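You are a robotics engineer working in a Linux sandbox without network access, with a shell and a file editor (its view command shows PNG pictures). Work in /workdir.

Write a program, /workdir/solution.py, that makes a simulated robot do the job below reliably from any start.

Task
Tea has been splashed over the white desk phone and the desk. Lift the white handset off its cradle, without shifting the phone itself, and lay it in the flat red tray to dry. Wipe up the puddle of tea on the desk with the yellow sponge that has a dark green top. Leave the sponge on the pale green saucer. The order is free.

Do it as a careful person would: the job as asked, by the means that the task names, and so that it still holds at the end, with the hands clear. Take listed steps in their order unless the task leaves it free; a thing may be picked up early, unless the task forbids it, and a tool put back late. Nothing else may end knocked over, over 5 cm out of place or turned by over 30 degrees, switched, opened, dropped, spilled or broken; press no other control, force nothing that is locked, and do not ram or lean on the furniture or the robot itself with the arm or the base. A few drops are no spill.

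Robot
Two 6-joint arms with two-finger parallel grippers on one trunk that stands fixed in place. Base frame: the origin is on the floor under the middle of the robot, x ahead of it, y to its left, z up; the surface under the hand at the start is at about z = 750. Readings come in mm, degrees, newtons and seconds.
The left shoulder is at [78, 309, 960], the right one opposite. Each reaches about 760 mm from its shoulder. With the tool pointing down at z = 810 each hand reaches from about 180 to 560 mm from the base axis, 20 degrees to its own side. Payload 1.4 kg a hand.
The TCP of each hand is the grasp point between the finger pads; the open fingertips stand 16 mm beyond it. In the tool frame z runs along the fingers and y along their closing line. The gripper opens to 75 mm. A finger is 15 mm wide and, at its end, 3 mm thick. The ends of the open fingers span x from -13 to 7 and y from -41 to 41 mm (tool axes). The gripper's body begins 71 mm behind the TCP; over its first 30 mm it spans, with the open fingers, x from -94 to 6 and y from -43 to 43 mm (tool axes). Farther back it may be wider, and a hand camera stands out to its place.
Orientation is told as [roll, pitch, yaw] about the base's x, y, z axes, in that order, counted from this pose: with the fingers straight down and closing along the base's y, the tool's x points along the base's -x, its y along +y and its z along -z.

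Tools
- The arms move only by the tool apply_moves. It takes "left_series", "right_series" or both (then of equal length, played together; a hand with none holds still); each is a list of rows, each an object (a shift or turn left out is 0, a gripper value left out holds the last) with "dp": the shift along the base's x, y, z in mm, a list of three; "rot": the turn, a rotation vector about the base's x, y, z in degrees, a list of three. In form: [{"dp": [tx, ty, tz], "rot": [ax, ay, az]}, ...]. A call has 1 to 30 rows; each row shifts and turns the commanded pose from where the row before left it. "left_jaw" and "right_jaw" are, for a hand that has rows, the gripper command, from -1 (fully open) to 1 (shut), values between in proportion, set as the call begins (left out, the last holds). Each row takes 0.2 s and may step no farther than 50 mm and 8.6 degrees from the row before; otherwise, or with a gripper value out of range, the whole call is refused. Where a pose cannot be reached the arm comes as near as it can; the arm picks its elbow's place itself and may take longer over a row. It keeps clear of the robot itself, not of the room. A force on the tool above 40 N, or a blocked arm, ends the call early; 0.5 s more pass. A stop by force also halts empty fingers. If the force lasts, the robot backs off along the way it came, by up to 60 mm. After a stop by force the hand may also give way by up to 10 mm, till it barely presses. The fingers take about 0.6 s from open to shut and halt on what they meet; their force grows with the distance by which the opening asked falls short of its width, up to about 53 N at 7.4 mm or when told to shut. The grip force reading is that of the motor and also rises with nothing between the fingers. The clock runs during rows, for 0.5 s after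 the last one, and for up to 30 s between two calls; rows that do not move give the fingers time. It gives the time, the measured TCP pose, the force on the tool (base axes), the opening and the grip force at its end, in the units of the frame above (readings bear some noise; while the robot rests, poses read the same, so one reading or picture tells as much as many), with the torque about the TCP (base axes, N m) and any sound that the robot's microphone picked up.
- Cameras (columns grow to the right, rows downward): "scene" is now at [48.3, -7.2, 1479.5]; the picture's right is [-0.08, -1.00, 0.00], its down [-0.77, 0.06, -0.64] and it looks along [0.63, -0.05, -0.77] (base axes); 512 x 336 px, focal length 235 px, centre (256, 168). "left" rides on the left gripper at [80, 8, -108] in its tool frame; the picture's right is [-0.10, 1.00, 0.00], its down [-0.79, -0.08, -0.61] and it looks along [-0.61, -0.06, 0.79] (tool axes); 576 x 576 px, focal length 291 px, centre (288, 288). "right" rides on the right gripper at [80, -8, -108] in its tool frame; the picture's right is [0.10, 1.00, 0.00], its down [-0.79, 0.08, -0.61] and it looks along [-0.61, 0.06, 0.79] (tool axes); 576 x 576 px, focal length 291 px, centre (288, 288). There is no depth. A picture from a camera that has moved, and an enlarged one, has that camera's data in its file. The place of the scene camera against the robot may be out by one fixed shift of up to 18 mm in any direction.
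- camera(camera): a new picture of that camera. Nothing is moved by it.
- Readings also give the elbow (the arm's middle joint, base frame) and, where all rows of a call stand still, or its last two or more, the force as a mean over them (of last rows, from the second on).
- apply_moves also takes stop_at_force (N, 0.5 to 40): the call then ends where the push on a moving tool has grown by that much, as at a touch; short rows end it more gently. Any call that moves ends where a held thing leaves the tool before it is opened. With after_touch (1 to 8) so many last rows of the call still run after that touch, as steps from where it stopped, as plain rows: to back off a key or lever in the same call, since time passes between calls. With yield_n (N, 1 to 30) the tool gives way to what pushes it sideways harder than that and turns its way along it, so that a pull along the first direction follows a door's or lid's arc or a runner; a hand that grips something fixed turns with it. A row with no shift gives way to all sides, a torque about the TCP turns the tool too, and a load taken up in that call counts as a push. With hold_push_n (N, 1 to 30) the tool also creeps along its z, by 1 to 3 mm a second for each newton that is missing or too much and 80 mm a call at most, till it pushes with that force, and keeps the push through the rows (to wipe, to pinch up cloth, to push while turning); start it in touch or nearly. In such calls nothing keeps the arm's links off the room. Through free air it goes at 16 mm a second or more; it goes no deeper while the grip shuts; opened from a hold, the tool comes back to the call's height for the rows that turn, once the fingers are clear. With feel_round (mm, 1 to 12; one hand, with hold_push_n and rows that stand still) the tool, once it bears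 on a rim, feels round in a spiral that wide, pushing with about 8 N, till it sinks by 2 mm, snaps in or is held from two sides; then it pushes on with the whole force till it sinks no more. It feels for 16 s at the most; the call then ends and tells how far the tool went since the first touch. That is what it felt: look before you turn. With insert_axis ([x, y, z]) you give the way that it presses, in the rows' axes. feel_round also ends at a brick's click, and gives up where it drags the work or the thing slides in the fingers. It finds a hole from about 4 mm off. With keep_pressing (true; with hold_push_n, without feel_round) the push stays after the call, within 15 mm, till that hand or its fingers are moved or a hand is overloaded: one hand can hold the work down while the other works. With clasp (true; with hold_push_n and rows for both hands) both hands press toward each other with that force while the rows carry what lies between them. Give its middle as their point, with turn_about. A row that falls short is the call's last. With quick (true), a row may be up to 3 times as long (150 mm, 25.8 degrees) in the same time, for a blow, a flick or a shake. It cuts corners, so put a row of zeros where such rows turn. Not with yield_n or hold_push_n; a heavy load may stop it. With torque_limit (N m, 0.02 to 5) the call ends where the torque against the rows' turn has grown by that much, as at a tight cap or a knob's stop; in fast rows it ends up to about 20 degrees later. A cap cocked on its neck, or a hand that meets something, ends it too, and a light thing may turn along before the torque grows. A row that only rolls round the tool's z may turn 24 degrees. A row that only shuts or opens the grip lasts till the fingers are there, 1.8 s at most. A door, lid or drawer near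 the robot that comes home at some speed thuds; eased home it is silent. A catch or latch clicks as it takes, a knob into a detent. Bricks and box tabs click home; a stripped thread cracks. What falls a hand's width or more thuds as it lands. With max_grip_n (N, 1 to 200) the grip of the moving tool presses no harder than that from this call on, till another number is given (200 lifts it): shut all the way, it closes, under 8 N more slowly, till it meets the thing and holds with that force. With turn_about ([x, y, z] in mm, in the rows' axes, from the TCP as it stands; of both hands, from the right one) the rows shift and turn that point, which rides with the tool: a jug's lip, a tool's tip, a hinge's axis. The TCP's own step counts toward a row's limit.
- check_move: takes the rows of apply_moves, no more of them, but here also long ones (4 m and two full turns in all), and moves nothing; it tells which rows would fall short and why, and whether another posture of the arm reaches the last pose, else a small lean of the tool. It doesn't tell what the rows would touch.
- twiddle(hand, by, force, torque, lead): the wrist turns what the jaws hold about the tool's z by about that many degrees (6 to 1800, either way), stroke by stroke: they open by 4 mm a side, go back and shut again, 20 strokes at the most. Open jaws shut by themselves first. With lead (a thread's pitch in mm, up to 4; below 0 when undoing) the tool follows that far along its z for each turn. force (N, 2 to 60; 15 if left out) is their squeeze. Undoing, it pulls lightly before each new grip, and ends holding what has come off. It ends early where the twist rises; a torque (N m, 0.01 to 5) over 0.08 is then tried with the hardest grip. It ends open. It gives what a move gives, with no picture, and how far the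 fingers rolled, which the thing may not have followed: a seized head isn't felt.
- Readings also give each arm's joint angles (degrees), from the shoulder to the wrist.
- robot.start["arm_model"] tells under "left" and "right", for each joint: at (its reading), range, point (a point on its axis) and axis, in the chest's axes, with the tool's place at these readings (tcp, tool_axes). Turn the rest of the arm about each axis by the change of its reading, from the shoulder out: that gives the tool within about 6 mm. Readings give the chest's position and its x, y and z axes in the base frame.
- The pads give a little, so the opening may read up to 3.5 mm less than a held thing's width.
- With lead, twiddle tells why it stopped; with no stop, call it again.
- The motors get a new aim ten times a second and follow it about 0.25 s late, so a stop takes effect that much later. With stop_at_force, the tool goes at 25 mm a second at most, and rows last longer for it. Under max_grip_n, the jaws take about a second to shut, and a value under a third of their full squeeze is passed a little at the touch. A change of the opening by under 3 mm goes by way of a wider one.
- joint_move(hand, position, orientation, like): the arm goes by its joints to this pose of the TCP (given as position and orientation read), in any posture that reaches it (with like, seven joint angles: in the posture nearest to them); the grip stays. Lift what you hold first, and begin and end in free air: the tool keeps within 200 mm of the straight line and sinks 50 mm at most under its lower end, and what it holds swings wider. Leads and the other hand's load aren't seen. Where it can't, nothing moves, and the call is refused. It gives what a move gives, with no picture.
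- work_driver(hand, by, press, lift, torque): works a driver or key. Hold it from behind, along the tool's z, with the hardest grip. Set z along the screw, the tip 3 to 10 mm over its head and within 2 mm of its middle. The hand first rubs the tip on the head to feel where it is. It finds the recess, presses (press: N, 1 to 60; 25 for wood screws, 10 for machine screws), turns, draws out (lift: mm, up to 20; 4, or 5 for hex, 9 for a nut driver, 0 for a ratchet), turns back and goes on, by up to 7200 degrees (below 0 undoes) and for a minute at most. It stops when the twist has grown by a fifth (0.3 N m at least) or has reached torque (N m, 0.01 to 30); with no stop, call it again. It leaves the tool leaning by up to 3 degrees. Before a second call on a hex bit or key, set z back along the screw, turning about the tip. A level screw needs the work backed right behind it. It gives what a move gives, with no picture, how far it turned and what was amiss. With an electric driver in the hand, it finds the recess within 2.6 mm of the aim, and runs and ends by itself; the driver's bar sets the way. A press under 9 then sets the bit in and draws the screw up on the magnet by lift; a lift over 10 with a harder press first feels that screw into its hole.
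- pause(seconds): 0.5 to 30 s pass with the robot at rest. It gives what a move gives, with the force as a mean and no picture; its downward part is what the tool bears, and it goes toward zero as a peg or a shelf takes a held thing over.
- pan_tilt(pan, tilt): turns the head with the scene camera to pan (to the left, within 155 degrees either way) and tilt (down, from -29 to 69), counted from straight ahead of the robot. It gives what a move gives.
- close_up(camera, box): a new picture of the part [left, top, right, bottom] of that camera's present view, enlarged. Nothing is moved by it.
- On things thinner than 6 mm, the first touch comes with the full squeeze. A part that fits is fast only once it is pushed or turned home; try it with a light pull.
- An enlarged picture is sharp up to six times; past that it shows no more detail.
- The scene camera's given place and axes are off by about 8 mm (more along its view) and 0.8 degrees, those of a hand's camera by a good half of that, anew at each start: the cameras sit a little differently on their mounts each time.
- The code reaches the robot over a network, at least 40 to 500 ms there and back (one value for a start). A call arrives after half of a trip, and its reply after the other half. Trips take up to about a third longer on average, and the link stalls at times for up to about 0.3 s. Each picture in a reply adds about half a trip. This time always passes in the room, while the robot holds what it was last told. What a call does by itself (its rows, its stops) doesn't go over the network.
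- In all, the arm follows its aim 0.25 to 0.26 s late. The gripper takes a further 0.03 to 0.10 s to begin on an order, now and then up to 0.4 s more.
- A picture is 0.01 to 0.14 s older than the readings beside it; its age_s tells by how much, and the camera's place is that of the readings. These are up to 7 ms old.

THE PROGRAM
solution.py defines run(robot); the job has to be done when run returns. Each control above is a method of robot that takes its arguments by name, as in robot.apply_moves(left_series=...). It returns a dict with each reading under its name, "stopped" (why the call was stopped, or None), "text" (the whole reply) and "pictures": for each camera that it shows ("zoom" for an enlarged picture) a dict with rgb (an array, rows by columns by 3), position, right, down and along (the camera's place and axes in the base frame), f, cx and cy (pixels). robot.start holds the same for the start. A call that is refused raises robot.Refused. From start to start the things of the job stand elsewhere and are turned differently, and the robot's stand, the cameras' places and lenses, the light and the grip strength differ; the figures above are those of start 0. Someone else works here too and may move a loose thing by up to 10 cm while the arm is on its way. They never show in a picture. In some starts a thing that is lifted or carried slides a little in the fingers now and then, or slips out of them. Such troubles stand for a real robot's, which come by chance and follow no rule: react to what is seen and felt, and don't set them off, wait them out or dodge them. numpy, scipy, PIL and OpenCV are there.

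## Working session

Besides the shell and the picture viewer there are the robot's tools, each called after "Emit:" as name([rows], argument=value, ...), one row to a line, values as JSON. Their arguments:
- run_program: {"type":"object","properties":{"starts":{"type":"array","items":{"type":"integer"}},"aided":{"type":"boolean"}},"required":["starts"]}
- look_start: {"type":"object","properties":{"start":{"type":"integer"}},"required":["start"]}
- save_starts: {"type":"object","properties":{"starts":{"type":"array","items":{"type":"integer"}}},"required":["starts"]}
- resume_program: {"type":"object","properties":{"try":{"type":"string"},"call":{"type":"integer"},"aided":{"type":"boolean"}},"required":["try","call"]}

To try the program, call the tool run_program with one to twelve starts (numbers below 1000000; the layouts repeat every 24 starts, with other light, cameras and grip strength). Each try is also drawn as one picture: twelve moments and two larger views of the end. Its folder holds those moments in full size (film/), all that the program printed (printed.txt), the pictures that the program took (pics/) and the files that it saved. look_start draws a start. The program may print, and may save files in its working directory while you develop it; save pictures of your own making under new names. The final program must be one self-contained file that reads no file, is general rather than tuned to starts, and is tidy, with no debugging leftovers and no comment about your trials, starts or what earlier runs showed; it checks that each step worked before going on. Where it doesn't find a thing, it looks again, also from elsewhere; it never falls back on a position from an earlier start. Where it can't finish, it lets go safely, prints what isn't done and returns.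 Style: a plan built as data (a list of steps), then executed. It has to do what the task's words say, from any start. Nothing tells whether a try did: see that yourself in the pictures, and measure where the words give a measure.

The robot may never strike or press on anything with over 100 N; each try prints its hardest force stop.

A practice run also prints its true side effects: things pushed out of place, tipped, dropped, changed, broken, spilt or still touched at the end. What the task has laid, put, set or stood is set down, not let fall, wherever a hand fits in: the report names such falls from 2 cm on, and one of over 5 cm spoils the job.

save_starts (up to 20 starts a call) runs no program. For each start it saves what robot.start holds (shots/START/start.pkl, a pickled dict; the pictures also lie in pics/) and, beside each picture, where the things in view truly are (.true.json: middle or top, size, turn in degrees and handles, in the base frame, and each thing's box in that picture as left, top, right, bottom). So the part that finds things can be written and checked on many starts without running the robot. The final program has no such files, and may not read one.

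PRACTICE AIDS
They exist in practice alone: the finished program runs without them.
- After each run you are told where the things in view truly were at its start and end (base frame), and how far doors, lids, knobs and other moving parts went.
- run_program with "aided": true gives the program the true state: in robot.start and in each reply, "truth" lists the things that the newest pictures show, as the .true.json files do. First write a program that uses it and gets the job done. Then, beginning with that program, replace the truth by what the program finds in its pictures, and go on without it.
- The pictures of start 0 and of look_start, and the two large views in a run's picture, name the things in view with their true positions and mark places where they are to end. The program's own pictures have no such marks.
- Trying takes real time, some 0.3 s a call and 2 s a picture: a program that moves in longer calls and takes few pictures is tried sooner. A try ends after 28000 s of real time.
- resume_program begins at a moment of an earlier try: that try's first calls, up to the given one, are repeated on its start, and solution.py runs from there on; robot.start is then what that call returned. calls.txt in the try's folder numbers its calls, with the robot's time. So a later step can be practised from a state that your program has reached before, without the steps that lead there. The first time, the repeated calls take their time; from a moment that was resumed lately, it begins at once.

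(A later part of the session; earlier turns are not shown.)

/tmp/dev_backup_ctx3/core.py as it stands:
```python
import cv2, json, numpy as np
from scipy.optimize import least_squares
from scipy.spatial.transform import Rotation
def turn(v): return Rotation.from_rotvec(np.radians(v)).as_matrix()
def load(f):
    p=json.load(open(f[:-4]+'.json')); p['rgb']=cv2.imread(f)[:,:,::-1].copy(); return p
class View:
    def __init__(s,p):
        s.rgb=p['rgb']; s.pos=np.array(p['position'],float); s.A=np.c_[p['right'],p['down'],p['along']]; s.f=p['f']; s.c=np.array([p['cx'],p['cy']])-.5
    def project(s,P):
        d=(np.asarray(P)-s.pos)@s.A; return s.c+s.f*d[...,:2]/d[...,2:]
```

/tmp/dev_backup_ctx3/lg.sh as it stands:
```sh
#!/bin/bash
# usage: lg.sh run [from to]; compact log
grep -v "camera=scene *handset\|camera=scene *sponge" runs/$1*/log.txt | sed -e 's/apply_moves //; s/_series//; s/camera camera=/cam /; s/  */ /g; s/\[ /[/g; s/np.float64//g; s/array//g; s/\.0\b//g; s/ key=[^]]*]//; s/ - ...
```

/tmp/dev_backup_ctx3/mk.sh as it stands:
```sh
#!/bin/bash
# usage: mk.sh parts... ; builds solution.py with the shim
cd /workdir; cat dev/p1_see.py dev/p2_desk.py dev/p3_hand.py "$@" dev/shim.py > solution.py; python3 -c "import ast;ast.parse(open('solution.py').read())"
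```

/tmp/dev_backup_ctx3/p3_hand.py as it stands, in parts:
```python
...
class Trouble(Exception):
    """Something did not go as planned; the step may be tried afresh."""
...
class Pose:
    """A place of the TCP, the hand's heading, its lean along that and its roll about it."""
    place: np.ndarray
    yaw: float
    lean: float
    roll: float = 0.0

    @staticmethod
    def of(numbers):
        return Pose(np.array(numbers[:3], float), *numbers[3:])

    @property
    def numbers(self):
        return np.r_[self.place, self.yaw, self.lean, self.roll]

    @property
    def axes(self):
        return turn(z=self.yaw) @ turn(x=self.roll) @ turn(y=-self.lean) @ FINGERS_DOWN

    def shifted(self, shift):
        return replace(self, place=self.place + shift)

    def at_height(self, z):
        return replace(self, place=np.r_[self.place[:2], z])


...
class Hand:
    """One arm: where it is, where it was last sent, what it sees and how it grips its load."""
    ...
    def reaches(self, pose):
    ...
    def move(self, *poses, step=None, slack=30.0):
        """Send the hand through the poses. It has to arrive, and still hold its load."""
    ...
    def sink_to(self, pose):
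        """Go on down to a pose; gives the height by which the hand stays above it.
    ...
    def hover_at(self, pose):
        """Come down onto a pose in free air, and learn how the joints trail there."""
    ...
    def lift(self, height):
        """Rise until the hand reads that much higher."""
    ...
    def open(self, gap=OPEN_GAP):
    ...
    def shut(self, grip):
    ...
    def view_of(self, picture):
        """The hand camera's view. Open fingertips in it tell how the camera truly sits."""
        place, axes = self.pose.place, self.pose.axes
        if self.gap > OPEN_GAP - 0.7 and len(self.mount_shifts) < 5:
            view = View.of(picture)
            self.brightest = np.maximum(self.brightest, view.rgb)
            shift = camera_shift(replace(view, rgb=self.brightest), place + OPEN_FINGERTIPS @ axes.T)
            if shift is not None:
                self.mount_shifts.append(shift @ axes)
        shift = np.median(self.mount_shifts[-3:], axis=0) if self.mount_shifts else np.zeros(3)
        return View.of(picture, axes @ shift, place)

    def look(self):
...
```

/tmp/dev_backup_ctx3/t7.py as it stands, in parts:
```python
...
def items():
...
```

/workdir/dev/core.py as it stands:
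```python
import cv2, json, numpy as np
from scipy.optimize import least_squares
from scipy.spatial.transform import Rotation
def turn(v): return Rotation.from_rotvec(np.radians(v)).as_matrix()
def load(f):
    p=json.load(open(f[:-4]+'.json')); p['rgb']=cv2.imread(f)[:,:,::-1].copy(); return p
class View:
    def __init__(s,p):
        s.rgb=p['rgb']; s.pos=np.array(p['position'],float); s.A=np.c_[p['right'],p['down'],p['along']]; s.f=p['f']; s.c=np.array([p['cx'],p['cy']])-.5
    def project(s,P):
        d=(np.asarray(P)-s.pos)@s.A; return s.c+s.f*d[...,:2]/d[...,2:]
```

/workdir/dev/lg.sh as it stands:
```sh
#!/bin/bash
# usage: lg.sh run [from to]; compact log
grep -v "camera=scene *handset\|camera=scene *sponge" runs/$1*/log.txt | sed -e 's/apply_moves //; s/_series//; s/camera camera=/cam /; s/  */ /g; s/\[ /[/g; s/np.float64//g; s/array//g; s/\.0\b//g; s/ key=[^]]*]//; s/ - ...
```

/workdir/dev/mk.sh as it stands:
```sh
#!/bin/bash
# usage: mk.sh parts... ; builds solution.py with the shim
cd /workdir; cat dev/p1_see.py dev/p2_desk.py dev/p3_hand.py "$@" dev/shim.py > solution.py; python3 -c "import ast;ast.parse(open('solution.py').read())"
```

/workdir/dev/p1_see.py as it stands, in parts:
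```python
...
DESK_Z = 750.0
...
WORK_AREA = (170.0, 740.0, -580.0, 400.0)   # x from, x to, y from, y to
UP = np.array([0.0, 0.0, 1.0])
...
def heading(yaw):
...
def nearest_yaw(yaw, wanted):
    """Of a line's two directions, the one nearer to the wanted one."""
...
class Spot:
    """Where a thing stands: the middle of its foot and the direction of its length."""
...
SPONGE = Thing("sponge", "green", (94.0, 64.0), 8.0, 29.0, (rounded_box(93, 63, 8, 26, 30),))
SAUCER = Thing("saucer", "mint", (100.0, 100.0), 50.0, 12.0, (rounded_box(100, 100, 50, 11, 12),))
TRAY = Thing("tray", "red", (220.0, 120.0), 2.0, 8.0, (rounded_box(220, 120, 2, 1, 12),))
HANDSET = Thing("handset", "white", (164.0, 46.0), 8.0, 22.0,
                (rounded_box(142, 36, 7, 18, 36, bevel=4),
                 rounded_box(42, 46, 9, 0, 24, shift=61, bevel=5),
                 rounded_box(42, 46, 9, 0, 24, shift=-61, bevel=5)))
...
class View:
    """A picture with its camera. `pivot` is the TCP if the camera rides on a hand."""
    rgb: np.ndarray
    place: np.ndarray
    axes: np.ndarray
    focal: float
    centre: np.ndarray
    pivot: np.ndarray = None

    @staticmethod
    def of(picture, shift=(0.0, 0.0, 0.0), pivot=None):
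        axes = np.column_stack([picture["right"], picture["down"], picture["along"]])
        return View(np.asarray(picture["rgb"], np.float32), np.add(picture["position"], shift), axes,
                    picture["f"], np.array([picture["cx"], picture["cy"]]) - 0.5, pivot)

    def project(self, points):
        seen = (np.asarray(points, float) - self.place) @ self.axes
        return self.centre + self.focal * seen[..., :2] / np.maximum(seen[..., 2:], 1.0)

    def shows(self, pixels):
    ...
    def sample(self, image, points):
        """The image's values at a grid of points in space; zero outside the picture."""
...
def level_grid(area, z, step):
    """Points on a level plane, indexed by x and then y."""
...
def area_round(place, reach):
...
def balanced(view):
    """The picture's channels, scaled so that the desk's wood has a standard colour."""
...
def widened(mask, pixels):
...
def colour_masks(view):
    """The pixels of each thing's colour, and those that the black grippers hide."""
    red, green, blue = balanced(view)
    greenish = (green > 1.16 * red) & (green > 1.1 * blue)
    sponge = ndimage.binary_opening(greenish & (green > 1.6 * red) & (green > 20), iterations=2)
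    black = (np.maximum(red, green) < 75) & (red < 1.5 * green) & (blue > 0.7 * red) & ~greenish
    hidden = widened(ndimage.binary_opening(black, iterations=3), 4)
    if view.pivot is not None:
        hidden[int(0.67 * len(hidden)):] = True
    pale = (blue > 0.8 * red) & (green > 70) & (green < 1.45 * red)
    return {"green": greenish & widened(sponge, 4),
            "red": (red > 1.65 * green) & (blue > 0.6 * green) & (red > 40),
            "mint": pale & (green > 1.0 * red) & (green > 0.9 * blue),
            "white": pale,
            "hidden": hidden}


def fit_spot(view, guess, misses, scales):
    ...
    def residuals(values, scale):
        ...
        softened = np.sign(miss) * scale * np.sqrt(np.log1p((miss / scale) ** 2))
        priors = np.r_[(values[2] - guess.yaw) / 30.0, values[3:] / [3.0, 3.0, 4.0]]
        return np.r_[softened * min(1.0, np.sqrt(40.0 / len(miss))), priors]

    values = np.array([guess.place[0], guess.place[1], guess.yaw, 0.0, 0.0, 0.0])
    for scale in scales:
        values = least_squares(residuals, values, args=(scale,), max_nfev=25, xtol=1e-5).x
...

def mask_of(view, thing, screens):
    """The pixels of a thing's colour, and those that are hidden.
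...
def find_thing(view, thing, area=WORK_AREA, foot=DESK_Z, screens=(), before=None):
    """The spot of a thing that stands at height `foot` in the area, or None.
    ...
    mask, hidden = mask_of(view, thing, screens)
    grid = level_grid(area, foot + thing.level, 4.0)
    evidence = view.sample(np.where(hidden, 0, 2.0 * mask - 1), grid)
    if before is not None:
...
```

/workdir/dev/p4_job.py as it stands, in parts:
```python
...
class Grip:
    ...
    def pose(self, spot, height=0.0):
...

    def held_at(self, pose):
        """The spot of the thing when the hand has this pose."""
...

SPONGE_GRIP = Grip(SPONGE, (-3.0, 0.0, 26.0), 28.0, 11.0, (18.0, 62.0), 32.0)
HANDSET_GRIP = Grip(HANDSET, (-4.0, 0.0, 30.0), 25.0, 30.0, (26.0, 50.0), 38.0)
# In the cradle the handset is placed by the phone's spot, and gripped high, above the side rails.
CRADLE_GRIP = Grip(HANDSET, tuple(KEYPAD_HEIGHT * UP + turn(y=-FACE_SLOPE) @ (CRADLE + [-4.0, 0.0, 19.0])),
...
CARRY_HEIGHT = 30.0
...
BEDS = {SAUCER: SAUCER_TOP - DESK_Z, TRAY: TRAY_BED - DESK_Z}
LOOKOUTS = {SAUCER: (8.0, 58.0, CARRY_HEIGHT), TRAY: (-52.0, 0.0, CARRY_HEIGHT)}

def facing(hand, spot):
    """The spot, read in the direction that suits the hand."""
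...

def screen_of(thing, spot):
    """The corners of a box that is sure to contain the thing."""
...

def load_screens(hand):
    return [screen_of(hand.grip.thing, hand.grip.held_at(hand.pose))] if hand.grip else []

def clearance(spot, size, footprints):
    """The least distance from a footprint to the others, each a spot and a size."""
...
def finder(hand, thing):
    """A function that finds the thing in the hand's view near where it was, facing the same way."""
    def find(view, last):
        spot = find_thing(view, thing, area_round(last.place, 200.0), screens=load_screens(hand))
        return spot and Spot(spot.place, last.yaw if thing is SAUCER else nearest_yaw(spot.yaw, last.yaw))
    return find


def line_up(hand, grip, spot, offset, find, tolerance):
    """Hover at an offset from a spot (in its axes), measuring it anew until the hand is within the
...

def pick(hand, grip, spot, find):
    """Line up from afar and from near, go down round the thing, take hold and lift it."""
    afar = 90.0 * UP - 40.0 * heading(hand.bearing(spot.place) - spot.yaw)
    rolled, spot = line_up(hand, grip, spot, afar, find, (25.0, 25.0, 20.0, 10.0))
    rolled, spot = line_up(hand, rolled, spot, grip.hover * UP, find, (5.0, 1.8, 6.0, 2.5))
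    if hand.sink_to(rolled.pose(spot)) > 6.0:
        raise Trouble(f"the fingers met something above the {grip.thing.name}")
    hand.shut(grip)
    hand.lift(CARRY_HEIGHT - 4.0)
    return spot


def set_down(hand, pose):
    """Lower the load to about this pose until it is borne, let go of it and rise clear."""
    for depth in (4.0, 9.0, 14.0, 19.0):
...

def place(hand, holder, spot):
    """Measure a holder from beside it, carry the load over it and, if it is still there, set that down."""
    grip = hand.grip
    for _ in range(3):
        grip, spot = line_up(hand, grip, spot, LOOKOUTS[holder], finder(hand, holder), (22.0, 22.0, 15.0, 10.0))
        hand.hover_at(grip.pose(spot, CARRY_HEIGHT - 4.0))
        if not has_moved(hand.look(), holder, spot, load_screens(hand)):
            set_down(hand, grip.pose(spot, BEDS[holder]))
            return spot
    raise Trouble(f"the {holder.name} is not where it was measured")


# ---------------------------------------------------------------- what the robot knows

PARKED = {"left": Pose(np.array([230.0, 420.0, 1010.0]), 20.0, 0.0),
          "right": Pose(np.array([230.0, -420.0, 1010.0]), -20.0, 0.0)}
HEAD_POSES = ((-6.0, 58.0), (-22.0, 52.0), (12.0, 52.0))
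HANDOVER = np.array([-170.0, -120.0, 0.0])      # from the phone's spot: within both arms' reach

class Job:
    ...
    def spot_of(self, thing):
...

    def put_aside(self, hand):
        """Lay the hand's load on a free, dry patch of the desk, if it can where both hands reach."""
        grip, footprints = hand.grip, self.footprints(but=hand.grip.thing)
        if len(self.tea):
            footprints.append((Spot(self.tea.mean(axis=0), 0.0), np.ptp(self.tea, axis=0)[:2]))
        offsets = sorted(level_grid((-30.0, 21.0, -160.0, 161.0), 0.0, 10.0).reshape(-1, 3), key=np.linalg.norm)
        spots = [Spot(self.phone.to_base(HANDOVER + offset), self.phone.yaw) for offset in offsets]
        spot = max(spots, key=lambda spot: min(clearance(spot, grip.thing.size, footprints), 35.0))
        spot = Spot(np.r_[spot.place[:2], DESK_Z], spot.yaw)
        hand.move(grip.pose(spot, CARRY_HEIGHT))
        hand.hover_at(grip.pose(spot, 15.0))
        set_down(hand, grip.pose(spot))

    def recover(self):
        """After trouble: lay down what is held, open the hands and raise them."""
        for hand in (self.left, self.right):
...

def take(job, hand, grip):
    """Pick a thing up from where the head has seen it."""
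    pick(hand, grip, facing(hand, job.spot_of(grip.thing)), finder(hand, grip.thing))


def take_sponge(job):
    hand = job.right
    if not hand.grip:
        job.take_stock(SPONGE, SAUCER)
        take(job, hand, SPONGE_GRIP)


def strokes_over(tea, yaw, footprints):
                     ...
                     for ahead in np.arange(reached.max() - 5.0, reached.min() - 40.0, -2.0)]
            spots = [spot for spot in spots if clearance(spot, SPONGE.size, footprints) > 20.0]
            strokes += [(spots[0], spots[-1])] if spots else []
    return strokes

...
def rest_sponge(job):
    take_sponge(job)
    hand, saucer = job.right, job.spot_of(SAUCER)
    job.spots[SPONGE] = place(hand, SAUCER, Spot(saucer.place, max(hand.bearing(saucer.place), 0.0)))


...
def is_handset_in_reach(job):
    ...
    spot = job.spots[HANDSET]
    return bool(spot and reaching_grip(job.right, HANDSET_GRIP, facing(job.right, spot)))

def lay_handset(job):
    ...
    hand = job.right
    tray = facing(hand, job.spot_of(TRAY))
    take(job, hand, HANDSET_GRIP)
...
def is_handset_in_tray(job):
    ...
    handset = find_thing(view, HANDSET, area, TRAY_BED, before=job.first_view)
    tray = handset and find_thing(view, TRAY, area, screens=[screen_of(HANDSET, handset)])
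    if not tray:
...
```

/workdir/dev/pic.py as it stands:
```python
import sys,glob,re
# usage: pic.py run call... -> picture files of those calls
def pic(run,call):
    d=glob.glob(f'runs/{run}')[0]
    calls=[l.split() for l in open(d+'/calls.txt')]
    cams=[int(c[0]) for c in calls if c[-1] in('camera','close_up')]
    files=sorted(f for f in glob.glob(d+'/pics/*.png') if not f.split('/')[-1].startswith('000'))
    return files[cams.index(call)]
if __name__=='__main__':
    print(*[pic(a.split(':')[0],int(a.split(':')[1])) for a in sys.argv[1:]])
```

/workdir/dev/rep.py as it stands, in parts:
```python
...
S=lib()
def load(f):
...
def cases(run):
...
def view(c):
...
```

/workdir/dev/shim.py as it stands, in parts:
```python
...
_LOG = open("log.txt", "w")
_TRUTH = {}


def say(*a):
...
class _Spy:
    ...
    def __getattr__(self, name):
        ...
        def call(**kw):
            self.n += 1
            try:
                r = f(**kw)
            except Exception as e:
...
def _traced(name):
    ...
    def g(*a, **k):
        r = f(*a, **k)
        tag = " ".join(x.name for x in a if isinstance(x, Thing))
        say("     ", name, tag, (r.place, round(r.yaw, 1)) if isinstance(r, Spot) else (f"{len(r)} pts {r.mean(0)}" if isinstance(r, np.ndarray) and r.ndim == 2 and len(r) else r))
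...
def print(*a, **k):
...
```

View /workdir/dev/a.png

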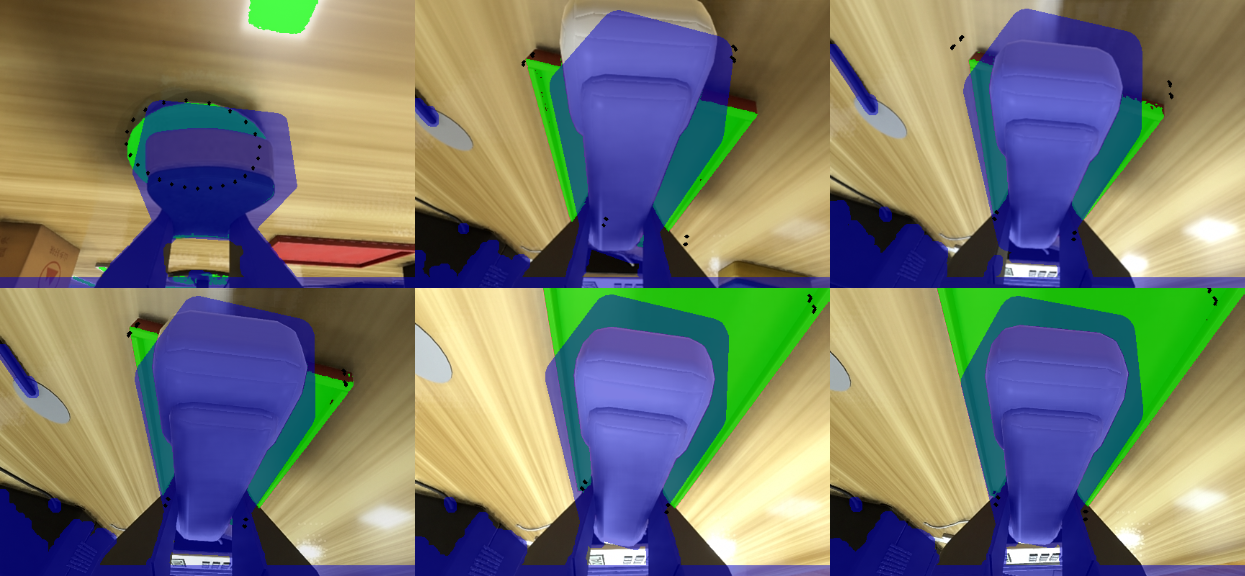

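```bash
cd /workdir; cat > dev/t9.py <<'E'
from rep import *
import core,pickle
np.set_printoptions(precision=2,suppress=True,linewidth=200)
def stat(v,c,r=30):
    R,G,B=S.balanced(v); g=S.level_grid(S.area_round(c,r),760,3.0)
    ok=v.shows(v.project(g)); 
    if ok.mean()<.9: return None
    a=[v.sample(x,g)[ok] for x in (R,G,B)]; return np.array([np.median(a[1]/a[0]),np.median(a[2]/a[0]),np.median(a[1])]), np.median(v.sample(v.rgb[...,1],g))
o=[];gl=[]
for s in range(24):
    t=json.load(open(glob.glob(f'shots/{s}/pics/*scene.true.json')[0])); t=t if isinstance(t,list) else t['things']
    c=[x for x in t if x['name']=='saucer'][0]; c=np.array(c.get('centre') or c['middle'])
    for cam in('scene','right'):
        v=S.View.of(core.load(f'shots/{s}/pics/000_{cam}.png'),pivot=None if cam=='scene' else c)
        r=stat(v,c,18)
        if r: o.append((s,cam,*r))
for x in o: print(x[0],x[1],x[2],int(x[3]),end=' | ')
print()
for run in sorted(glob.glob('runs/01[23]*')):
    run=run[5:]; q=[]
    for c in cases(run)[:12]:
        if c['side']!='right': continue
        v=view(c); R,G,B=S.balanced(v); m=(v.rgb.min(axis=2)>200); m[250:]=False
        if m.sum()>500 and c['thing']!='handset' and c['thing']!='tray': q.append([np.percentile((G/R)[m],95),np.median((B/R)[m])])
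    print(run,np.max(q,axis=0) if q else None)
E
python3 dev/t9.py
```

```text
0 scene [  1.17   1.08 223.41] 191 | 0 right [  1.18   1.1  259.47] 254 | 1 scene [  1.28   1.26 272.05] 215 | 1 right [  1.18   1.09 239.47] 215 | 2 scene [  1.25   1.19 205.07] 151 | 2 right [  1.17   1.09 195.63] 165 | 3 scene [  1.29   1.33 276.83] 210 | 3 right [  1.03   1.07 230.04] 254 | 4 scene [  1.18   1.06 199.86] 165 | 4 right [  1.17   1.06 177.95] 193 | 5 scene [  1.17   1.09 210.8 ] 176 | 5 right [  1.17   1.08 236.88] 221 | 6 scene [  1.28   1.32 265.82] 208 | 6 right [  1.17   1.11 239.74] 212 | 7 scene [  1.22   1.15 241.29] 198 | 7 right [  1.21   1.13 246.79] 207 | 8 scene [  1.23   1.12 250.97] 190 | 8 right [  1.18   1.09 242.53] 198 | 9 scene [  1.28   1.28 258.98] 176 | 9 right [  1.19   1.11 236.62] 211 | 10 scene [  1.18   1.08 254.13] 189 | 10 right [  1.17   1.09 231.94] 222 | 11 scene [ 1.12  1.27 49.64] 36 | 11 right [  1.16   1.07 227.27] 240 | 12 scene [  1.25   1.28 236.44] 183 | 12 right [  1.17   1.09 227.01] 232 | 13 scene [  1.28   1.31 259.22] 205 | 13 right [  1.18   1.08 221.  ] 231 | 14 scene [ 1.13  1.09 83.95] 63 | 14 right [  1.18   1.1  234.99] 232 | 15 scene [ 1.07  1.16 50.85] 44 | 15 right [ 0.95  0.87 50.74] 58 | 16 scene [ 1.13  1.25 52.2 ] 36 | 16 right [ 0.94  0.89 49.27] 41 | 17 scene [  1.23   1.14 255.95] 197 | 17 right [  1.15   1.06 232.95] 252 | 18 scene [  1.28   1.28 270.35] 208 | 18 right [  1.18   1.08 248.81] 231 | 19 scene [  1.28   1.27 200.47] 147 | 19 right [  1.18   1.08 164.96] 141 | 20 scene [  1.26   1.12 266.2 ] 197 | 20 right [  1.16   1.08 238.17] 217 | 21 scene [  1.19   1.06 239.38] 194 | 21 right [  1.17   1.08 217.34] 207 | 22 scene [  1.27   1.17 207.4 ] 157 | 22 right [  1.16   1.05 185.61] 178 | 23 scene [  1.06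   1.13 115.48] 93 | 23 right [ 0.96  0.91 51.01] 40 | 
012_start1 [0.99 0.99]
012_start2 [1.1  1.27]
012_start3 [1.01 0.92]
012_start4 [1.24 1.17]
013_start2 [1.1  1.27]
013_start3 [1.17 0.89]
013_start5 None
013_start6 [1.11 1.2 ]
013_start7 [0.99 0.97]
013_start8 [1.01 0.94]
```

```bash
cd /workdir; for s in 2 3 5 6 7 8; do T=1 bash dev/lg.sh 013_start$s | grep -v check_move | grep -B3 -A1 -m2 "left_jaw=1\|met something" | grep -v "cam left\|^--" | sed -E 's/ handset=.*//' | cut -c1-150 | head -$([ $s = 8 ] && echo 9 || echo 3); echo; done
cat > solution.py <<'E'
import numpy as np, re
from scipy.spatial.transform import Rotation as R
def T(x=0,y=0,z=0): return R.from_rotvec([x,y,z],degrees=True).as_matrix()
def run(robot):
    f=open('log.txt','w')
    p0=np.array(robot.start['right_position']); A0=R.from_euler('xyz',robot.start['right_orientation'],degrees=True).as_matrix()
    for z in (775,830):
      for lean in (28,18,8):
        for yaw in (-40,0,25,50,80):
            out=[]
            for y in (-300,-230,-160,-90,-20,50):
                A=T(z=yaw)@T(y=-lean)
                rows=[{'dp':(np.array([400,y,z])-p0).tolist(),'rot':R.from_matrix(A@A0.T).as_rotvec(degrees=True).tolist()}]+[{'dp':[-10,0,0]}]*22
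                t=robot.check_move(right_series=rows)['text']
                m=re.search(r'short: rows? (\d+)',t)
                out.append('  ok ' if not m else f"{410-10*int(m[1]):4d}"+('b' if 'body' in t else '?'))
            print(z,lean,yaw,*out,file=f,flush=True)
    print(t,file=f)
E
```

```text
 find_phone (([545.5, 181.9, 745.9]), (0.9))
269 left=6r [0.7 1.1 -38.7] [569.1 272.6 828.2] [0.7 28.4 -0.1] F[-0.1, -0.3, 1.6] gap75.1 f0.1
270 left=3r [0 0 0] max_grip_n=30 left_jaw=1 [568.9 273.5 824.8] [0.8 28.2 0 ] F[0.7, -0.4, 1] gap36.1 f26.2

 find_phone (([549.8, 125.9, 752.3]), (4))
88 left=7r [-1.1 -0 -43.8] [567.4 217.7 830.9] [3.9 28.1 -0 ] F[-5.3, 2, 1.8] gap74.8 f0.1
89 left=3r [0 0 0] max_grip_n=30 left_jaw=1 [566.6 219.5 828.1] [3.9 27.9 0.2] F[-1.7, 0.6, 1.3] gap35.9 f28.6

 find_phone (([499.9, 75 , 747.3]), (7.4))
189 left=6r [-3.5 -0.7 -38.7] [511.5 170.3 825.9] [7.2 28.2 0.2] F[-3.9, 1.7, 2.7] gap74.8 f0.1
190 left=3r [0 0 0] max_grip_n=30 left_jaw=1 [510.9 170.8 823.9] [7.2 28.1 0.3] F[0, 0.1, 1.7] gap36.5 f29

 find_phone (([545.2, 181.3, 744.9]), (3.3))
271 left=6r [-0.4 -1.2 -35.6] [563.6 274.7 825.8] [3.2 28.2 -0.1] F[-5.5, 0.1, 2.1] gap75 f0
272 left=3r [0 0 0] max_grip_n=30 left_jaw=1 [563 274.6 823.6] [3.7 28 -0.1] F[-2.5, 0.9, 1] gap36.1 f27.2

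 find_phone (([542 , 135.2, 744.2]), (-1.6))
74 left=6r [-3 0.3 -39.5] [568.8 226.7 823.6] [-1.2 28.2 0 ] F[1.3, -0.7, 1.5] gap74.8 f0.1
75 left=3r [0 0 0] max_grip_n=30 left_jaw=1 [568.4 226.3 820.7] [-1.7 28 -0.2] F[0.3, -1, 1.5] gap35.9 f26.5

 find_phone (([546.4, 82.6, 743.4]), (1.8))
85 left=6r [0.7 0.9 -38.2] [568.7 174.6 829 ] [2.1 28.7 -0.3] F[-0.7, 0.5, 1.8] gap74.8 f0
!!!!! Trouble in trying to lift the handset off its cradle: the fingers met something above the handset
86 left=1r [0 0 0] left_jaw=-1 [568.6 174.6 829.1] [2.1 28.7 -0.3] F[-0.1, -1.2, 1.6] gap74.8 f0.1
 find_phone (([547.3, 84.3, 743.9]), (2.2))
101 left=6r [-1.9 -0.5 -38.6] [567.8 177.8 823.5] [2.7 28.1 0.1] F[-3.8, 1.4, 1.9] gap74.8 f0.1
102 left=3r [0 0 0] max_grip_n=30 left_jaw=1 [567.1 177.2 820.7] [2.3 28 0 ] F[-2.4, 1.1, 1.1] gap36 f30.8
103 left=4r [0 0 31] [565.1 177.9 832.9] [2.4 26.8 0.4] F[1, -0.1, -4.2] gap36 f30.5
```

Emit:
run_program(starts=[5], aided=true)

```text
start 5: the program ran to its end; ended at 29 s after 180 calls; force stops 0; side effects: sponge was laid on the spill, not wiped over it; picture: runs/014_start5/film.png
truly, at the start (base frame, mm): cordless phone handset middle [519.0, 175.0, 811.0], turned -87.0 degrees; void card tray bed top [550.0, -170.0, 754.0], turned -90.0 degrees; sponge middle [290.0, -131.0, 766.0]; saucer middle [456.0, -403.0, 756.0], turned -20.0 degrees; white printer scanner lid middle [520.0, 508.0, 921.0], turned to -0.0 degrees (shut 0.0, open 80.0); void card tray middle [550.0, -170.0, 756.0], turned -90.0 degrees; white printer middle [518.0, 528.0, 841.0], turned -178.0 degrees; desk phone hash key middle [468.0, 55.0, 784.0], slid to -0.0 (shut 0.0, open 2.0); desk phone nine key middle [487.0, 56.0, 788.0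], slid to -0.0 (shut 0.0, open 2.0); desk phone six key middle [506.0, 58.0, 792.0], slid to -0.0 (shut 0.0, open 2.0); desk phone three key middle [525.0, 59.0, 797.0], slid to -0.0 (shut 0.0, open 2.0); desk phone zero key middle [467.0, 76.0, 783.0], slid to -0.0 (shut 0.0, open 2.0); desk phone eight key middle [486.0, 77.0, 788.0], slid to -0.0 (shut 0.0, open 2.0); desk phone five key middle [505.0, 78.0, 792.0], slid to -0.0 (shut 0.0, open 2.0); desk phone two key middle [524.0, 80.0, 796.0], slid to -0.0 (shut 0.0, open 2.0); desk phone star key middle [466.0, 97.0, 783.0], slid to -0.0 (shut 0.0, open 2.0)
truly, at the end (base frame, mm): cordless phone handset middle [519.0, 175.0, 811.0], turned -87.0 degrees; void card tray bed top [550.0, -170.0, 754.0], turned -90.0 degrees; sponge middle [290.0, -131.0, 766.0]; saucer middle [456.0, -403.0, 756.0], turned -20.0 degrees; white printer scanner lid middle [520.0, 508.0, 921.0], turned to -0.0 degrees (shut 0.0, open 80.0); void card tray middle [550.0, -170.0, 756.0], turned -90.0 degrees; white printer middle [518.0, 528.0, 841.0], turned -178.0 degrees; desk phone hash key middle [468.0, 55.0, 784.0], slid to -0.0 (shut 0.0, open 2.0); desk phone nine key middle [487.0, 56.0, 788.0], slid to -0.0 (shut 0.0, open 2.0); desk phone six key middle [506.0, 58.0, 792.0], slid to -0.0 (shut 0.0, open 2.0); desk phone three key middle [525.0, 59.0, 797.0], slid to -0.0 (shut 0.0, open 2.0); desk phone zero key middle [467.0, 76.0, 783.0], slid to -0.0 (shut 0.0, open 2.0); desk phone eight key middle [486.0, 77.0, 788.0], slid to -0.0 (shut 0.0, open 2.0); desk phone five key middle [505.0, 78.0, 792.0], slid to -0.0 (shut 0.0, open 2.0); desk phone two key middle [524.0, 80.0, 796.0], slid to -0.0 (shut 0.0,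 open 2.0); desk phone star key middle [466.0, 97.0, 783.0], slid to -0.0 (shut 0.0, open 2.0)
truly, parts that move: white printer scanner lid turns from 0 (shut) to 80 (open) degrees: -0 at the start, -0 to -0 on the way, -0 at the end; desk phone hash key slides from 0 (shut) to 2 (open) mm: -0 at the start, -0 to -0 on the way, -0 at the end; desk phone nine key slides from 0 (shut) to 2 (open) mm: -0 at the start, -0 to -0 on the way, -0 at the end; desk phone six key slides from 0 (shut) to 2 (open) mm: -0 at the start, -0 to -0 on the way, -0 at the end; desk phone three key slides from 0 (shut) to 2 (open) mm: -0 at the start, -0 to -0 on the way, -0 at the end; desk phone zero key slides from 0 (shut) to 2 (open) mm: -0 at the start, -0 to -0 on the way, -0 at the end; desk phone eight key slides from 0 (shut) to 2 (open) mm: -0 at the start, -0 to -0 on the way, -0 at the end; desk phone five key slides from 0 (shut) to 2 (open) mm: -0 at the start, -0 to -0 on the way, -0 at the end
```

```bash
cd /workdir; cat runs/014_start5/log.txt; bash dev/mk.sh dev/p4_job.py
```

```text
775 28 -40  280b  280b  280b  280b  280b  280b
775 28 0  300b  300b  300b  300b  300b  300b
775 28 25  290b  290b  290b  290b  290b  290b
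775 28 50  250b  250b  250b  250b  250b  250b
775 28 80  220b  220b  220b  220b  220b  220b
775 18 -40  270b  270b  270b  270b  270b  270b
775 18 0  290b  290b  290b  290b  290b  290b
775 18 25  280b  280b  270b  270b  270b  280b
775 18 50  240b  240b  240b  240b  240b  240b
775 18 80  220b  220b  220b  220b  220b  220b
775 8 -40  210b  210b  210b  210b  210b  210b
775 8 0  210b  210b   ok    ok    ok    ok 
775 8 25  200b  200b  200b  200b  200b  200b
775 8 50  210b  210b  210b  210b  210b  210b
775 8 80  220b  220b  220b  220b  220b  220b
830 28 -40  210b  210b  210b  210b  210b  210b
830 28 0  240b  230b  180b  180b  180b  180b
830 28 25  220b  230b  210b  200b  200b  200b
830 28 50  210b  210b  210b  210b  210b  210b
830 28 80  210b  210b  210b  210b  210b  210b
830 18 -40  200b  200b  200b  200b  200b  200b
830 18 0  240b  200b   ok    ok    ok    ok 
830 18 25  190b  230b  190b  190b  190b  190b
830 18 50  210b  210b  210b  210b  210b  210b
830 18 80  210b  210b  210b  210b  210b  210b
830 8 -40  200b  200b  200b  200b  200b  200b
830 8 0  230b  210b   ok    ok    ok    ok 
830 8 25  190b  220b  190b  190b  190b  190b
830 8 50  200b  200b  200b  200b  200b  200b
830 8 80  210b  210b  210b  210b  210b  210b
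right hand would fall short: row 20, 21, 22, 23 (row 20: the arm would meet the robot's body; short by 7.0 mm and 0.0 degrees; no clear posture reaches the last pose from here)
```

```bash
cd /workdir; python3 - <<'E'
def sub(s,a,b):
    assert s.count(a)==1,(s.count(a),a); return s.replace(a,b)
def cut(s,a,b,new):
    i=s.index(a); j=s.index(b,i); return s[:i]+new+s[j:]
p='dev/p1_see.py'; s=open(p).read()
s=sub(s,'''    """A picture with its camera. `pivot` is the TCP if the camera rides on a hand."""''',
'''    """A picture with its camera. `pivot` is the TCP if the camera rides on a hand;
    `screens` are the corner points of solids that hide a part of the desk."""''')
s=sub(s,'''    pivot: np.ndarray = None

''','''    pivot: np.ndarray = None
    screens: tuple = ()

''')
s=sub(s,'def of(picture, shift=(0.0, 0.0, 0.0), pivot=None):','def of(picture, shift=(0.0, 0.0, 0.0), **more):')
s=sub(s,'- 0.5, pivot)','- 0.5, **more)')
s=sub(s,'''and those that the black grippers hide."""''','''and those that the black grippers and the screens hide."""''')
s=sub(s,'''    hidden = widened(ndimage.binary_opening(black, iterations=3), 4)
    if view.pivot is not None:
        hidden[int(0.67 * len(hidden)):] = True
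''','''    hidden = widened(ndimage.binary_opening(black, iterations=3), 4).astype(np.uint8)
    for screen in view.screens:
        corners = np.clip(view.project(screen), -9999, 9999).astype(np.int32)
        cv2.fillConvexPoly(hidden, cv2.convexHull(corners), 1)
    if view.pivot is not None:
        hidden[int(0.67 * len(hidden)):] = 1
''')
s=sub(s,'''"red": (red > 1.65 * green) & (blue > 0.6 * green) & (red > 40),''','''"red": ((red > 1.65 * green) & (blue > 0.6 * green) | (red > 2.2 * green)) & (red > 40),''')
s=sub(s,'"hidden": hidden}','"hidden": hidden > 0}')
s=cut(s,'def mask_of(view','    grid = level_grid(area, foot + thing.level, 4.0)','''def find_thing(view, thing, area=WORK_AREA, foot=DESK_Z, before=None):
    """The spot of a thing that stands at height `foot` in the area, or None.

    What had the thing's colour in the view `before` is taken to be something else."""
    masks = colour_masks(view)
    mask, hidden = masks[thing.colour], masks["hidden"]
''')
s=sub(s,'view.sample(np.where(hidden, 0, 2.0 * mask - 1), grid)','view.sample(np.where(mask, 1.0, hidden - 1.0), grid)')
s=sub(s,'''        priors = np.r_[(values[2] - guess.yaw) / 30.0, values[3:] / [3.0, 3.0, 4.0]]
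        return np.r_[softened * min(1.0, np.sqrt(40.0 / len(miss))), priors]

    values = np.array([guess.place[0], guess.place[1], guess.yaw, 0.0, 0.0, 0.0])
''','''        priors = (values - first) / [25.0, 25.0, 30.0, 3.0, 3.0, 4.0]
        return np.r_[softened * min(1.0, np.sqrt(40.0 / len(miss))), priors]

    first = values = np.array([guess.place[0], guess.place[1], guess.yaw, 0.0, 0.0, 0.0])
''')
open(p,'w').write(s)

p='dev/p3_hand.py'; s=open(p).read()
s=sub(s,'''STILL =''','''HAND_CAMERA = np.array([80.0, 0.0, -108.0])                             # in the tool's axes
TRUNK_FRONT, TRUNK_TOP = 192.0, 876.0       # the hand camera has to stay ahead of it or above it
STILL =''')
s=sub(s,'''    def shifted(self, shift):''','''    @property
    def clears_trunk(self):
        x, _, z = self.place + self.axes @ HAND_CAMERA
        return x > TRUNK_FRONT or z > TRUNK_TOP

    def shifted(self, shift):''')
s=sub(s,'''        return View.of(picture, axes @ shift, place)
''','''        return View.of(picture, axes @ shift, pivot=place, screens=self.screens())

    def screens(self):
        """The corners of the fingers and of the load."""
        finger = np.array([[x, y, z] for z, back, thick in ((18.0, -15.0, 5.0), (-58.0, -40.0, 40.0))
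                           for x in (back, 9.0) for y in (self.gap / 2 - 2.0, self.gap / 2 + thick)])
        solids = [finger, finger * [1.0, -1.0, 1.0]] + ([self.grip.load_corners] if self.grip else [])
        return tuple(self.pose.place + solid @ self.pose.axes.T for solid in solids)
''')
open(p,'w').write(s)

p='dev/p4_job.py'; s=open(p).read()
s=cut(s,'    def held_at(self','\n\nSPONGE_GRIP','''    @property
    def load_corners(self):
        """The corners of a box round the held thing, in the tool's axes."""
        level = Pose(np.array(self.at), 0.0, self.lean)
        return (screen_of(self.thing, Spot(np.zeros(3), 0.0)) - level.place) @ level.axes
''')
s=cut(s,'def facing(','def screen_of','''def facing(hand, thing, spot):
    """The spot, read in the direction that suits the hand. Near the trunk, the saucer is met side-on."""
    if thing is SAUCER:
        return Spot(spot.place, np.interp(spot.place[0], (260.0, 370.0), (-80.0, 0.0)))
    inward = 10.0 if hand.side == "right" else -10.0
    return Spot(spot.place, nearest_yaw(spot.yaw, hand.bearing(spot.place) + inward))


def reaching_grip(hand, grip, spot):
    """The grip as it has to be at the spot, or None: upright near the trunk if the hand is still
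    empty, and far from the shoulder rolled toward that as little as will do."""
    if not hand.grip and not grip.pose(spot).shifted([-10.0, 0.0, -8.0]).clears_trunk:
        grip = replace(grip, lean=0.0, at=(0.0, 0.0, grip.at[2]))
    bearing = hand.bearing(spot.place)
    for roll in np.sign(bearing - spot.yaw) * np.arange(abs(grip.roll), 29.0, 4.0):
        rolled = replace(grip, roll=roll)
        if hand.reaches(rolled.pose(spot, 50.0).shifted(20.0 * heading(bearing))):
            return rolled
    return None


''')
s=cut(s,'def load_screens','def clearance','')
s=cut(s,'        spot = find_thing(view, thing, area_round(last.place, 200.0), screens','    return find\n','''        spot = find_thing(view, thing, area_round(last.place, 200.0))
        if spot and thing is SAUCER:
            return facing(hand, thing, spot)
        return spot and Spot(spot.place, nearest_yaw(spot.yaw, last.yaw))
''')
s=cut(s,'def pick(','def set_down','''def pick(hand, grip, spot, find):
    """Line up from afar and from near, go down round the thing, take hold and lift it."""
    back = np.clip(spot.place[0] - 270.0, 0.0, 40.0)
    afar = 90.0 * UP - back * heading(hand.bearing(spot.place) - spot.yaw)
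    _, spot = line_up(hand, grip, spot, afar, find, (25.0, 25.0, 20.0, 10.0))
    grip, spot = line_up(hand, grip, spot, grip.hover * UP, find, (5.0, 1.8, 6.0, 2.5))
    if hand.sink_to(grip.pose(spot)) > 9.0:
        raise Trouble(f"the fingers met something above the {grip.thing.name}")
    hand.shut(replace(grip, roll=0.0))
    hand.lift(CARRY_HEIGHT - 4.0)
    return spot


''')
s=cut(s,'def place(hand','# ---------------------------------------------------------------- what the robot','''def place(hand, holder, spot):
    """Measure a holder from beside it, carry the load over it and set that down.

    If a last look from above shows the holder somewhere else, it is measured anew."""
    find = finder(hand, holder)
    seen = facing(hand, holder, spot)
    for _ in range(2):
        grip, spot = line_up(hand, hand.grip, seen, LOOKOUTS[holder], find, (22.0, 22.0, 15.0, 12.0))
        hand.hover_at(grip.pose(spot, CARRY_HEIGHT - 4.0))
        seen = find(hand.look(), spot)
        if seen is None or np.linalg.norm((seen.place - spot.place)[:2]) < 25.0:
            break
    set_down(hand, grip.pose(spot, BEDS[holder]))
    return spot


''')
s=sub(s,'''HANDOVER = np.array([-170.0, -120.0, 0.0])      # from the phone's spot: within both arms' reach''','''SHARED_AREA = (340.0, 421.0, -160.0, 161.0)     # both arms work here with ease''')
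s=cut(s,'    def put_aside(','    def recover','''    def put_aside(self, hand):
        """Lay the hand's load on a free, dry patch of the desk that both hands reach."""
        grip, footprints = hand.grip, self.footprints(but=hand.grip.thing)
        if len(self.tea):
            footprints.append((Spot(self.tea.mean(axis=0), 0.0), np.ptp(self.tea, axis=0)[:2]))
        places = level_grid(SHARED_AREA, DESK_Z, 10.0).reshape(-1, 3)
        middle = places.mean(axis=0)
        spot = max((Spot(place, 0.0) for place in sorted(places, key=lambda p: np.linalg.norm(p - middle))),
                   key=lambda spot: min(clearance(spot, grip.thing.size, footprints), 35.0))
        hand.move(grip.pose(spot, CARRY_HEIGHT))
        hand.hover_at(grip.pose(spot, 15.0))
        set_down(hand, grip.pose(spot))
        return spot

''')
s=cut(s,'def take(job','def take_sponge','''def take(job, hand, grip):
    """Pick a thing up from where the head has seen it.

    An upright hand does not reach far, so what had to be taken that way is laid out and taken anew."""
    thing = grip.thing
    pick(hand, grip, facing(hand, thing, job.spot_of(thing)), finder(hand, thing))
    if hand.grip.lean != grip.lean:
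        job.spots[thing] = job.put_aside(hand)
        pick(hand, grip, job.spots[thing], finder(hand, thing))


''')
s=sub(s,'''            spots = [spot for spot in spots if clearance(spot, SPONGE.size, footprints) > 20.0]
''','''            spots = [spot for spot in spots if clearance(spot, SPONGE.size, footprints) > 20.0
                     and SPONGE_GRIP.pose(spot).clears_trunk]
''')
s=sub(s,'''    hand, saucer = job.right, job.spot_of(SAUCER)
    job.spots[SPONGE] = place(hand, SAUCER, Spot(saucer.place, max(hand.bearing(saucer.place), 0.0)))
''','''    job.spots[SPONGE] = place(job.right, SAUCER, job.spot_of(SAUCER))
''')
s=sub(s,'facing(job.right, spot)','facing(job.right, HANDSET, spot)')
s=sub(s,'tray = facing(hand, job.spot_of(TRAY))','tray = job.spot_of(TRAY)')
s=sub(s,'find_thing(view, TRAY, area, screens=[screen_of(HANDSET, handset)])','find_thing(replace(view, screens=(screen_of(HANDSET, handset),)), TRAY, area)')
open(p,'w').write(s)

p='dev/shim.py'; s=open(p).read()
s=sub(s,'''        tag = " ".join''','''        if name in ("find_thing", "find_phone", "find_puddle", "tea_left", "puddle_shift", "saucer_offset"):
            def flat(x):
                if isinstance(x, View):
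                    return ("View", cv2.imencode(".png", x.rgb.astype(np.uint8))[1].tobytes(), x.place, x.axes, x.focal, x.centre, x.pivot, x.screens)
                if isinstance(x, Spot):
                    return ("Spot", x.place, x.yaw)
                return ("Thing", x.name) if isinstance(x, Thing) else x
            with open("finds.pkl", "ab") as out:
                _pickle.dump(dict(fn=name, n=_N[0], a=[flat(x) for x in a], k={q: flat(x) for q, x in k.items()}, r=flat(r), truth=dict(_TRUTH)), out)
        tag = " ".join''')
s=sub(s,'_TRUTH = {}\n','_TRUTH = {}\n_N = [0]\n')
s=sub(s,'            self.n += 1\n','            self.n += 1\n            _N[0] = self.n\n')
open(p,'w').write(s)
E
cat > dev/t8.py <<'E'
from rep import *
import types
np.set_printoptions(precision=1,suppress=True)
ims=[]
for run in sorted(glob.glob('runs/01[123]*')):
  run=run[5:]; n={}
  for c in cases(run):
    if c['thing'] not in('saucer','tray'): continue
    n[c['thing']]=n.get(c['thing'],0)+1
    if n[c['thing']]>3: continue
    thing=S.SAUCER if c['thing']=='saucer' else S.TRAY
    grip=S.SPONGE_GRIP if thing is S.SAUCER else S.HANDSET_GRIP
    v=S.replace(view(c),screens=S.Hand.screens(types.SimpleNamespace(gap=c['gap'],grip=grip,pose=c['pose'])))
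    tr=c['truth'][c['thing']][0]
    r=S.find_thing(v,thing,S.area_round(tr,200))
    print(run,c['call'],c['thing'],'hand-truth',(c['pose'].place-tr)[:2],'->',r and ((r.place-[*tr[:2],750]),round(r.yaw,1)))
    if (run,c['call']) in (('013_start2',68),('013_start2',322),('013_start7',120),('013_start8',147),('012_start3',129),('012_start1',163)):
        m=S.colour_masks(v); mask,hidden=m[thing.colour],m['hidden']
        im=v.rgb.copy(); im[mask]=im[mask]*.3+[0,180,0]; im[hidden]=im[hidden]*.5+[0,0,100]
        im=np.clip(im,0,255).astype(np.uint8)[:,:,::-1].copy()
        ims.append(cv2.resize(im[:400],None,fx=.6,fy=.6))
cv2.imwrite('dev/a.png',np.vstack([np.hstack(ims[:3]),np.hstack(ims[3:])]))
E
python3 dev/t8.py
```

```text
011_start0 52 saucer hand-truth [-4.6 12.9] -> (array([ 5.5, -4.8,  2.9]), np.float64(-5.1))
011_start0 55 saucer hand-truth [ 0.1 -1.1] -> (array([ 5.1, -5.8,  4.3]), np.float64(-4.8))
011_start0 120 tray hand-truth [-5.3  7.2] -> (array([ 8.5, 24.7,  8.1]), np.float64(91.9))
011_start0 123 tray hand-truth [7.8 6.2] -> (array([11.1, 26.8,  7.9]), np.float64(92.0))
012_start1 49 saucer hand-truth [-7.4 -4.4] -> (array([-1.9, -0.2, -2.2]), np.float64(-5.8))
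012_start1 160 tray hand-truth [ 2.5 -3.4] -> (array([-0.1, 12. , -2.7]), np.float64(93.5))
012_start1 163 tray hand-truth [ 2.3 -9.1] -> (array([ 0.1,  4. , -2.6]), np.float64(93.4))
012_start1 216 tray hand-truth [-2.6 -7.2] -> (array([ 0.7,  4. , -3. ]), np.float64(93.5))
012_start2 49 saucer hand-truth [-10.9   5.1] -> (array([13.8, -6.2,  1.2]), np.float64(-2.4))
012_start2 84 saucer hand-truth [-10.2   5.2] -> (array([11.3, -4.9,  2.2]), np.float64(3.5))
012_start2 118 saucer hand-truth [-9.7  4.3] -> None
012_start2 224 tray hand-truth [-5.7  3.1] -> (array([ 43.3,  62.3, -11.9]), np.float64(18.9))
012_start2 227 tray hand-truth [6.7 7.8] -> (array([ 5.6, 43.8, 15.3]), np.float64(90.5))
012_start3 48 saucer hand-truth [-7.7  6. ] -> (array([ 1.9, -7. ,  3.3]), np.float64(7.1))
012_start3 51 saucer hand-truth [-0.7 -9. ] -> (array([ 3.3, -9.5,  4.3]), np.float64(10.0))
012_start3 126 tray hand-truth [-5.6 10.1] -> (array([ 3.9, 28.6,  8.5]), np.float64(89.9))
012_start3 129 tray hand-truth [7.9 2. ] -> (array([ 7.4, 22.4,  7.6]), np.float64(90.1))
012_start3 173 tray hand-truth [-6.2  8.8] -> (array([ 3.9, 25.2,  9.1]), np.float64(89.9))
012_start4 48 saucer hand-truth [-4.7 -2.3] -> (array([ 2.8,  2.2, -3.8]), np.float64(3.8))
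012_start4 121 tray hand-truth [-11.7  -6.9] -> (array([-5.2,  3.9, -8.6]), np.float64(88.6))
012_start4 124 tray hand-truth [ -4.  -12.2] -> (array([-6.5,  4.1, -8.2]), np.float64(88.3))
012_start4 127 tray hand-truth [-1.6 -4.6] -> (array([-7.7, 16.1, -8. ]), np.float64(88.6))
013_start2 51 saucer hand-truth [-5.8 65.7] -> (array([ 2.4,  1.5, 10.7]), np.float64(4.0))
013_start2 54 saucer hand-truth [-1.3  3.3] -> (array([ 7.6, -1.8,  4.7]), np.float64(2.4))
013_start2 58 saucer hand-truth [ 4.1 62.6] -> (array([ 3.4,  2.2, 10.6]), np.float64(4.0))
013_start2 322 tray hand-truth [ -2.9 -46.7] -> None
013_start2 367 tray hand-truth [ -4.1 -48.9] -> None
013_start2 406 tray hand-truth [ -4.8 -48. ] -> None
013_start3 50 saucer hand-truth [ 1.8 65.2] -> (array([-0.3, -2. ,  7.8]), np.float64(-6.3))
013_start3 53 saucer hand-truth [-2.2 -5.1] -> (array([ 1.2, -7.4,  5.6]), np.float64(-6.5))
013_start3 129 tray hand-truth [ -2.6 -43.2] -> (array([-0.5,  1.6,  7.3]), np.float64(89.8))
013_start3 132 tray hand-truth [ 4.  -1.3] -> (array([ 5.9, 17.3,  7.6]), np.float64(90.2))
013_start6 51 saucer hand-truth [-12.2  55.3] -> (array([ 3.4,  9.2, -1.7]), np.float64(-2.3))
013_start6 54 saucer hand-truth [-4.5  0.6] -> None
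013_start6 58 saucer hand-truth [-3.7 59.8] -> (array([ 8. ,  7.5, -6. ]), np.float64(-1.9))
013_start7 51 saucer hand-truth [ 2.6 62.8] -> (array([ 5.8,  2.7, -3.1]), np.float64(-2.0))
013_start7 54 saucer hand-truth [-3.8  0.2] -> None
013_start7 120 tray hand-truth [ -4.8 -58.3] -> (array([ 1.1, -8.1, -4.2]), np.float64(86.2))
013_start7 163 tray hand-truth [ -6.9 -59.8] -> (array([ 0.8, -8. , -4.7]), np.float64(86.3))
013_start7 223 tray hand-truth [ -7.4 -55.9] -> (array([-0.9,  6.5, -5.2]), np.float64(86.5))
013_start8 50 saucer hand-truth [ 1.4 53. ] -> (array([-5.7, -0.8, -1.4]), np.float64(-1.0))
013_start8 53 saucer hand-truth [-1.7 -0.7] -> (array([-7.2, -1.1,  3.7]), np.float64(0.3))
013_start8 147 tray hand-truth [ -3. -59.] -> (array([-0.4, -6.5,  2.4]), np.float64(88.7))
013_start8 207 tray hand-truth [ -2.5 -62. ] -> (array([-0.2, -6.2,  2.7]), np.float64(88.8))
013_start8 255 tray hand-truth [ -4.  -60.2] -> (array([-0.2, -6.2,  2.5]), np.float64(88.8))Traceback (most recent call last):
  File "/workdir/dev/t8.py", line 22, in <module>
    cv2.imwrite('dev/a.png',np.vstack([np.hstack(ims[:3]),np.hstack(ims[3:])]))
                            ~~~~~~~~~^^^^^^^^^^^^^^^^^^^^^^^^^^^^^^^^^^^^^^^^^
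    return _nx.concatenate(arrs, 0, dtype=dtype, casting=casting)
           ~~~~~~~~~~~~~~~^^^^^^^^^^^^^^^^^^^^^^^^^^^^^^^^^^^^^^^
ValueError: all the input array dimensions except for the concatenation axis must match exactly, but along dimension 1, the array at index 0 has size 1038 and the array at index 1 has size 692
```

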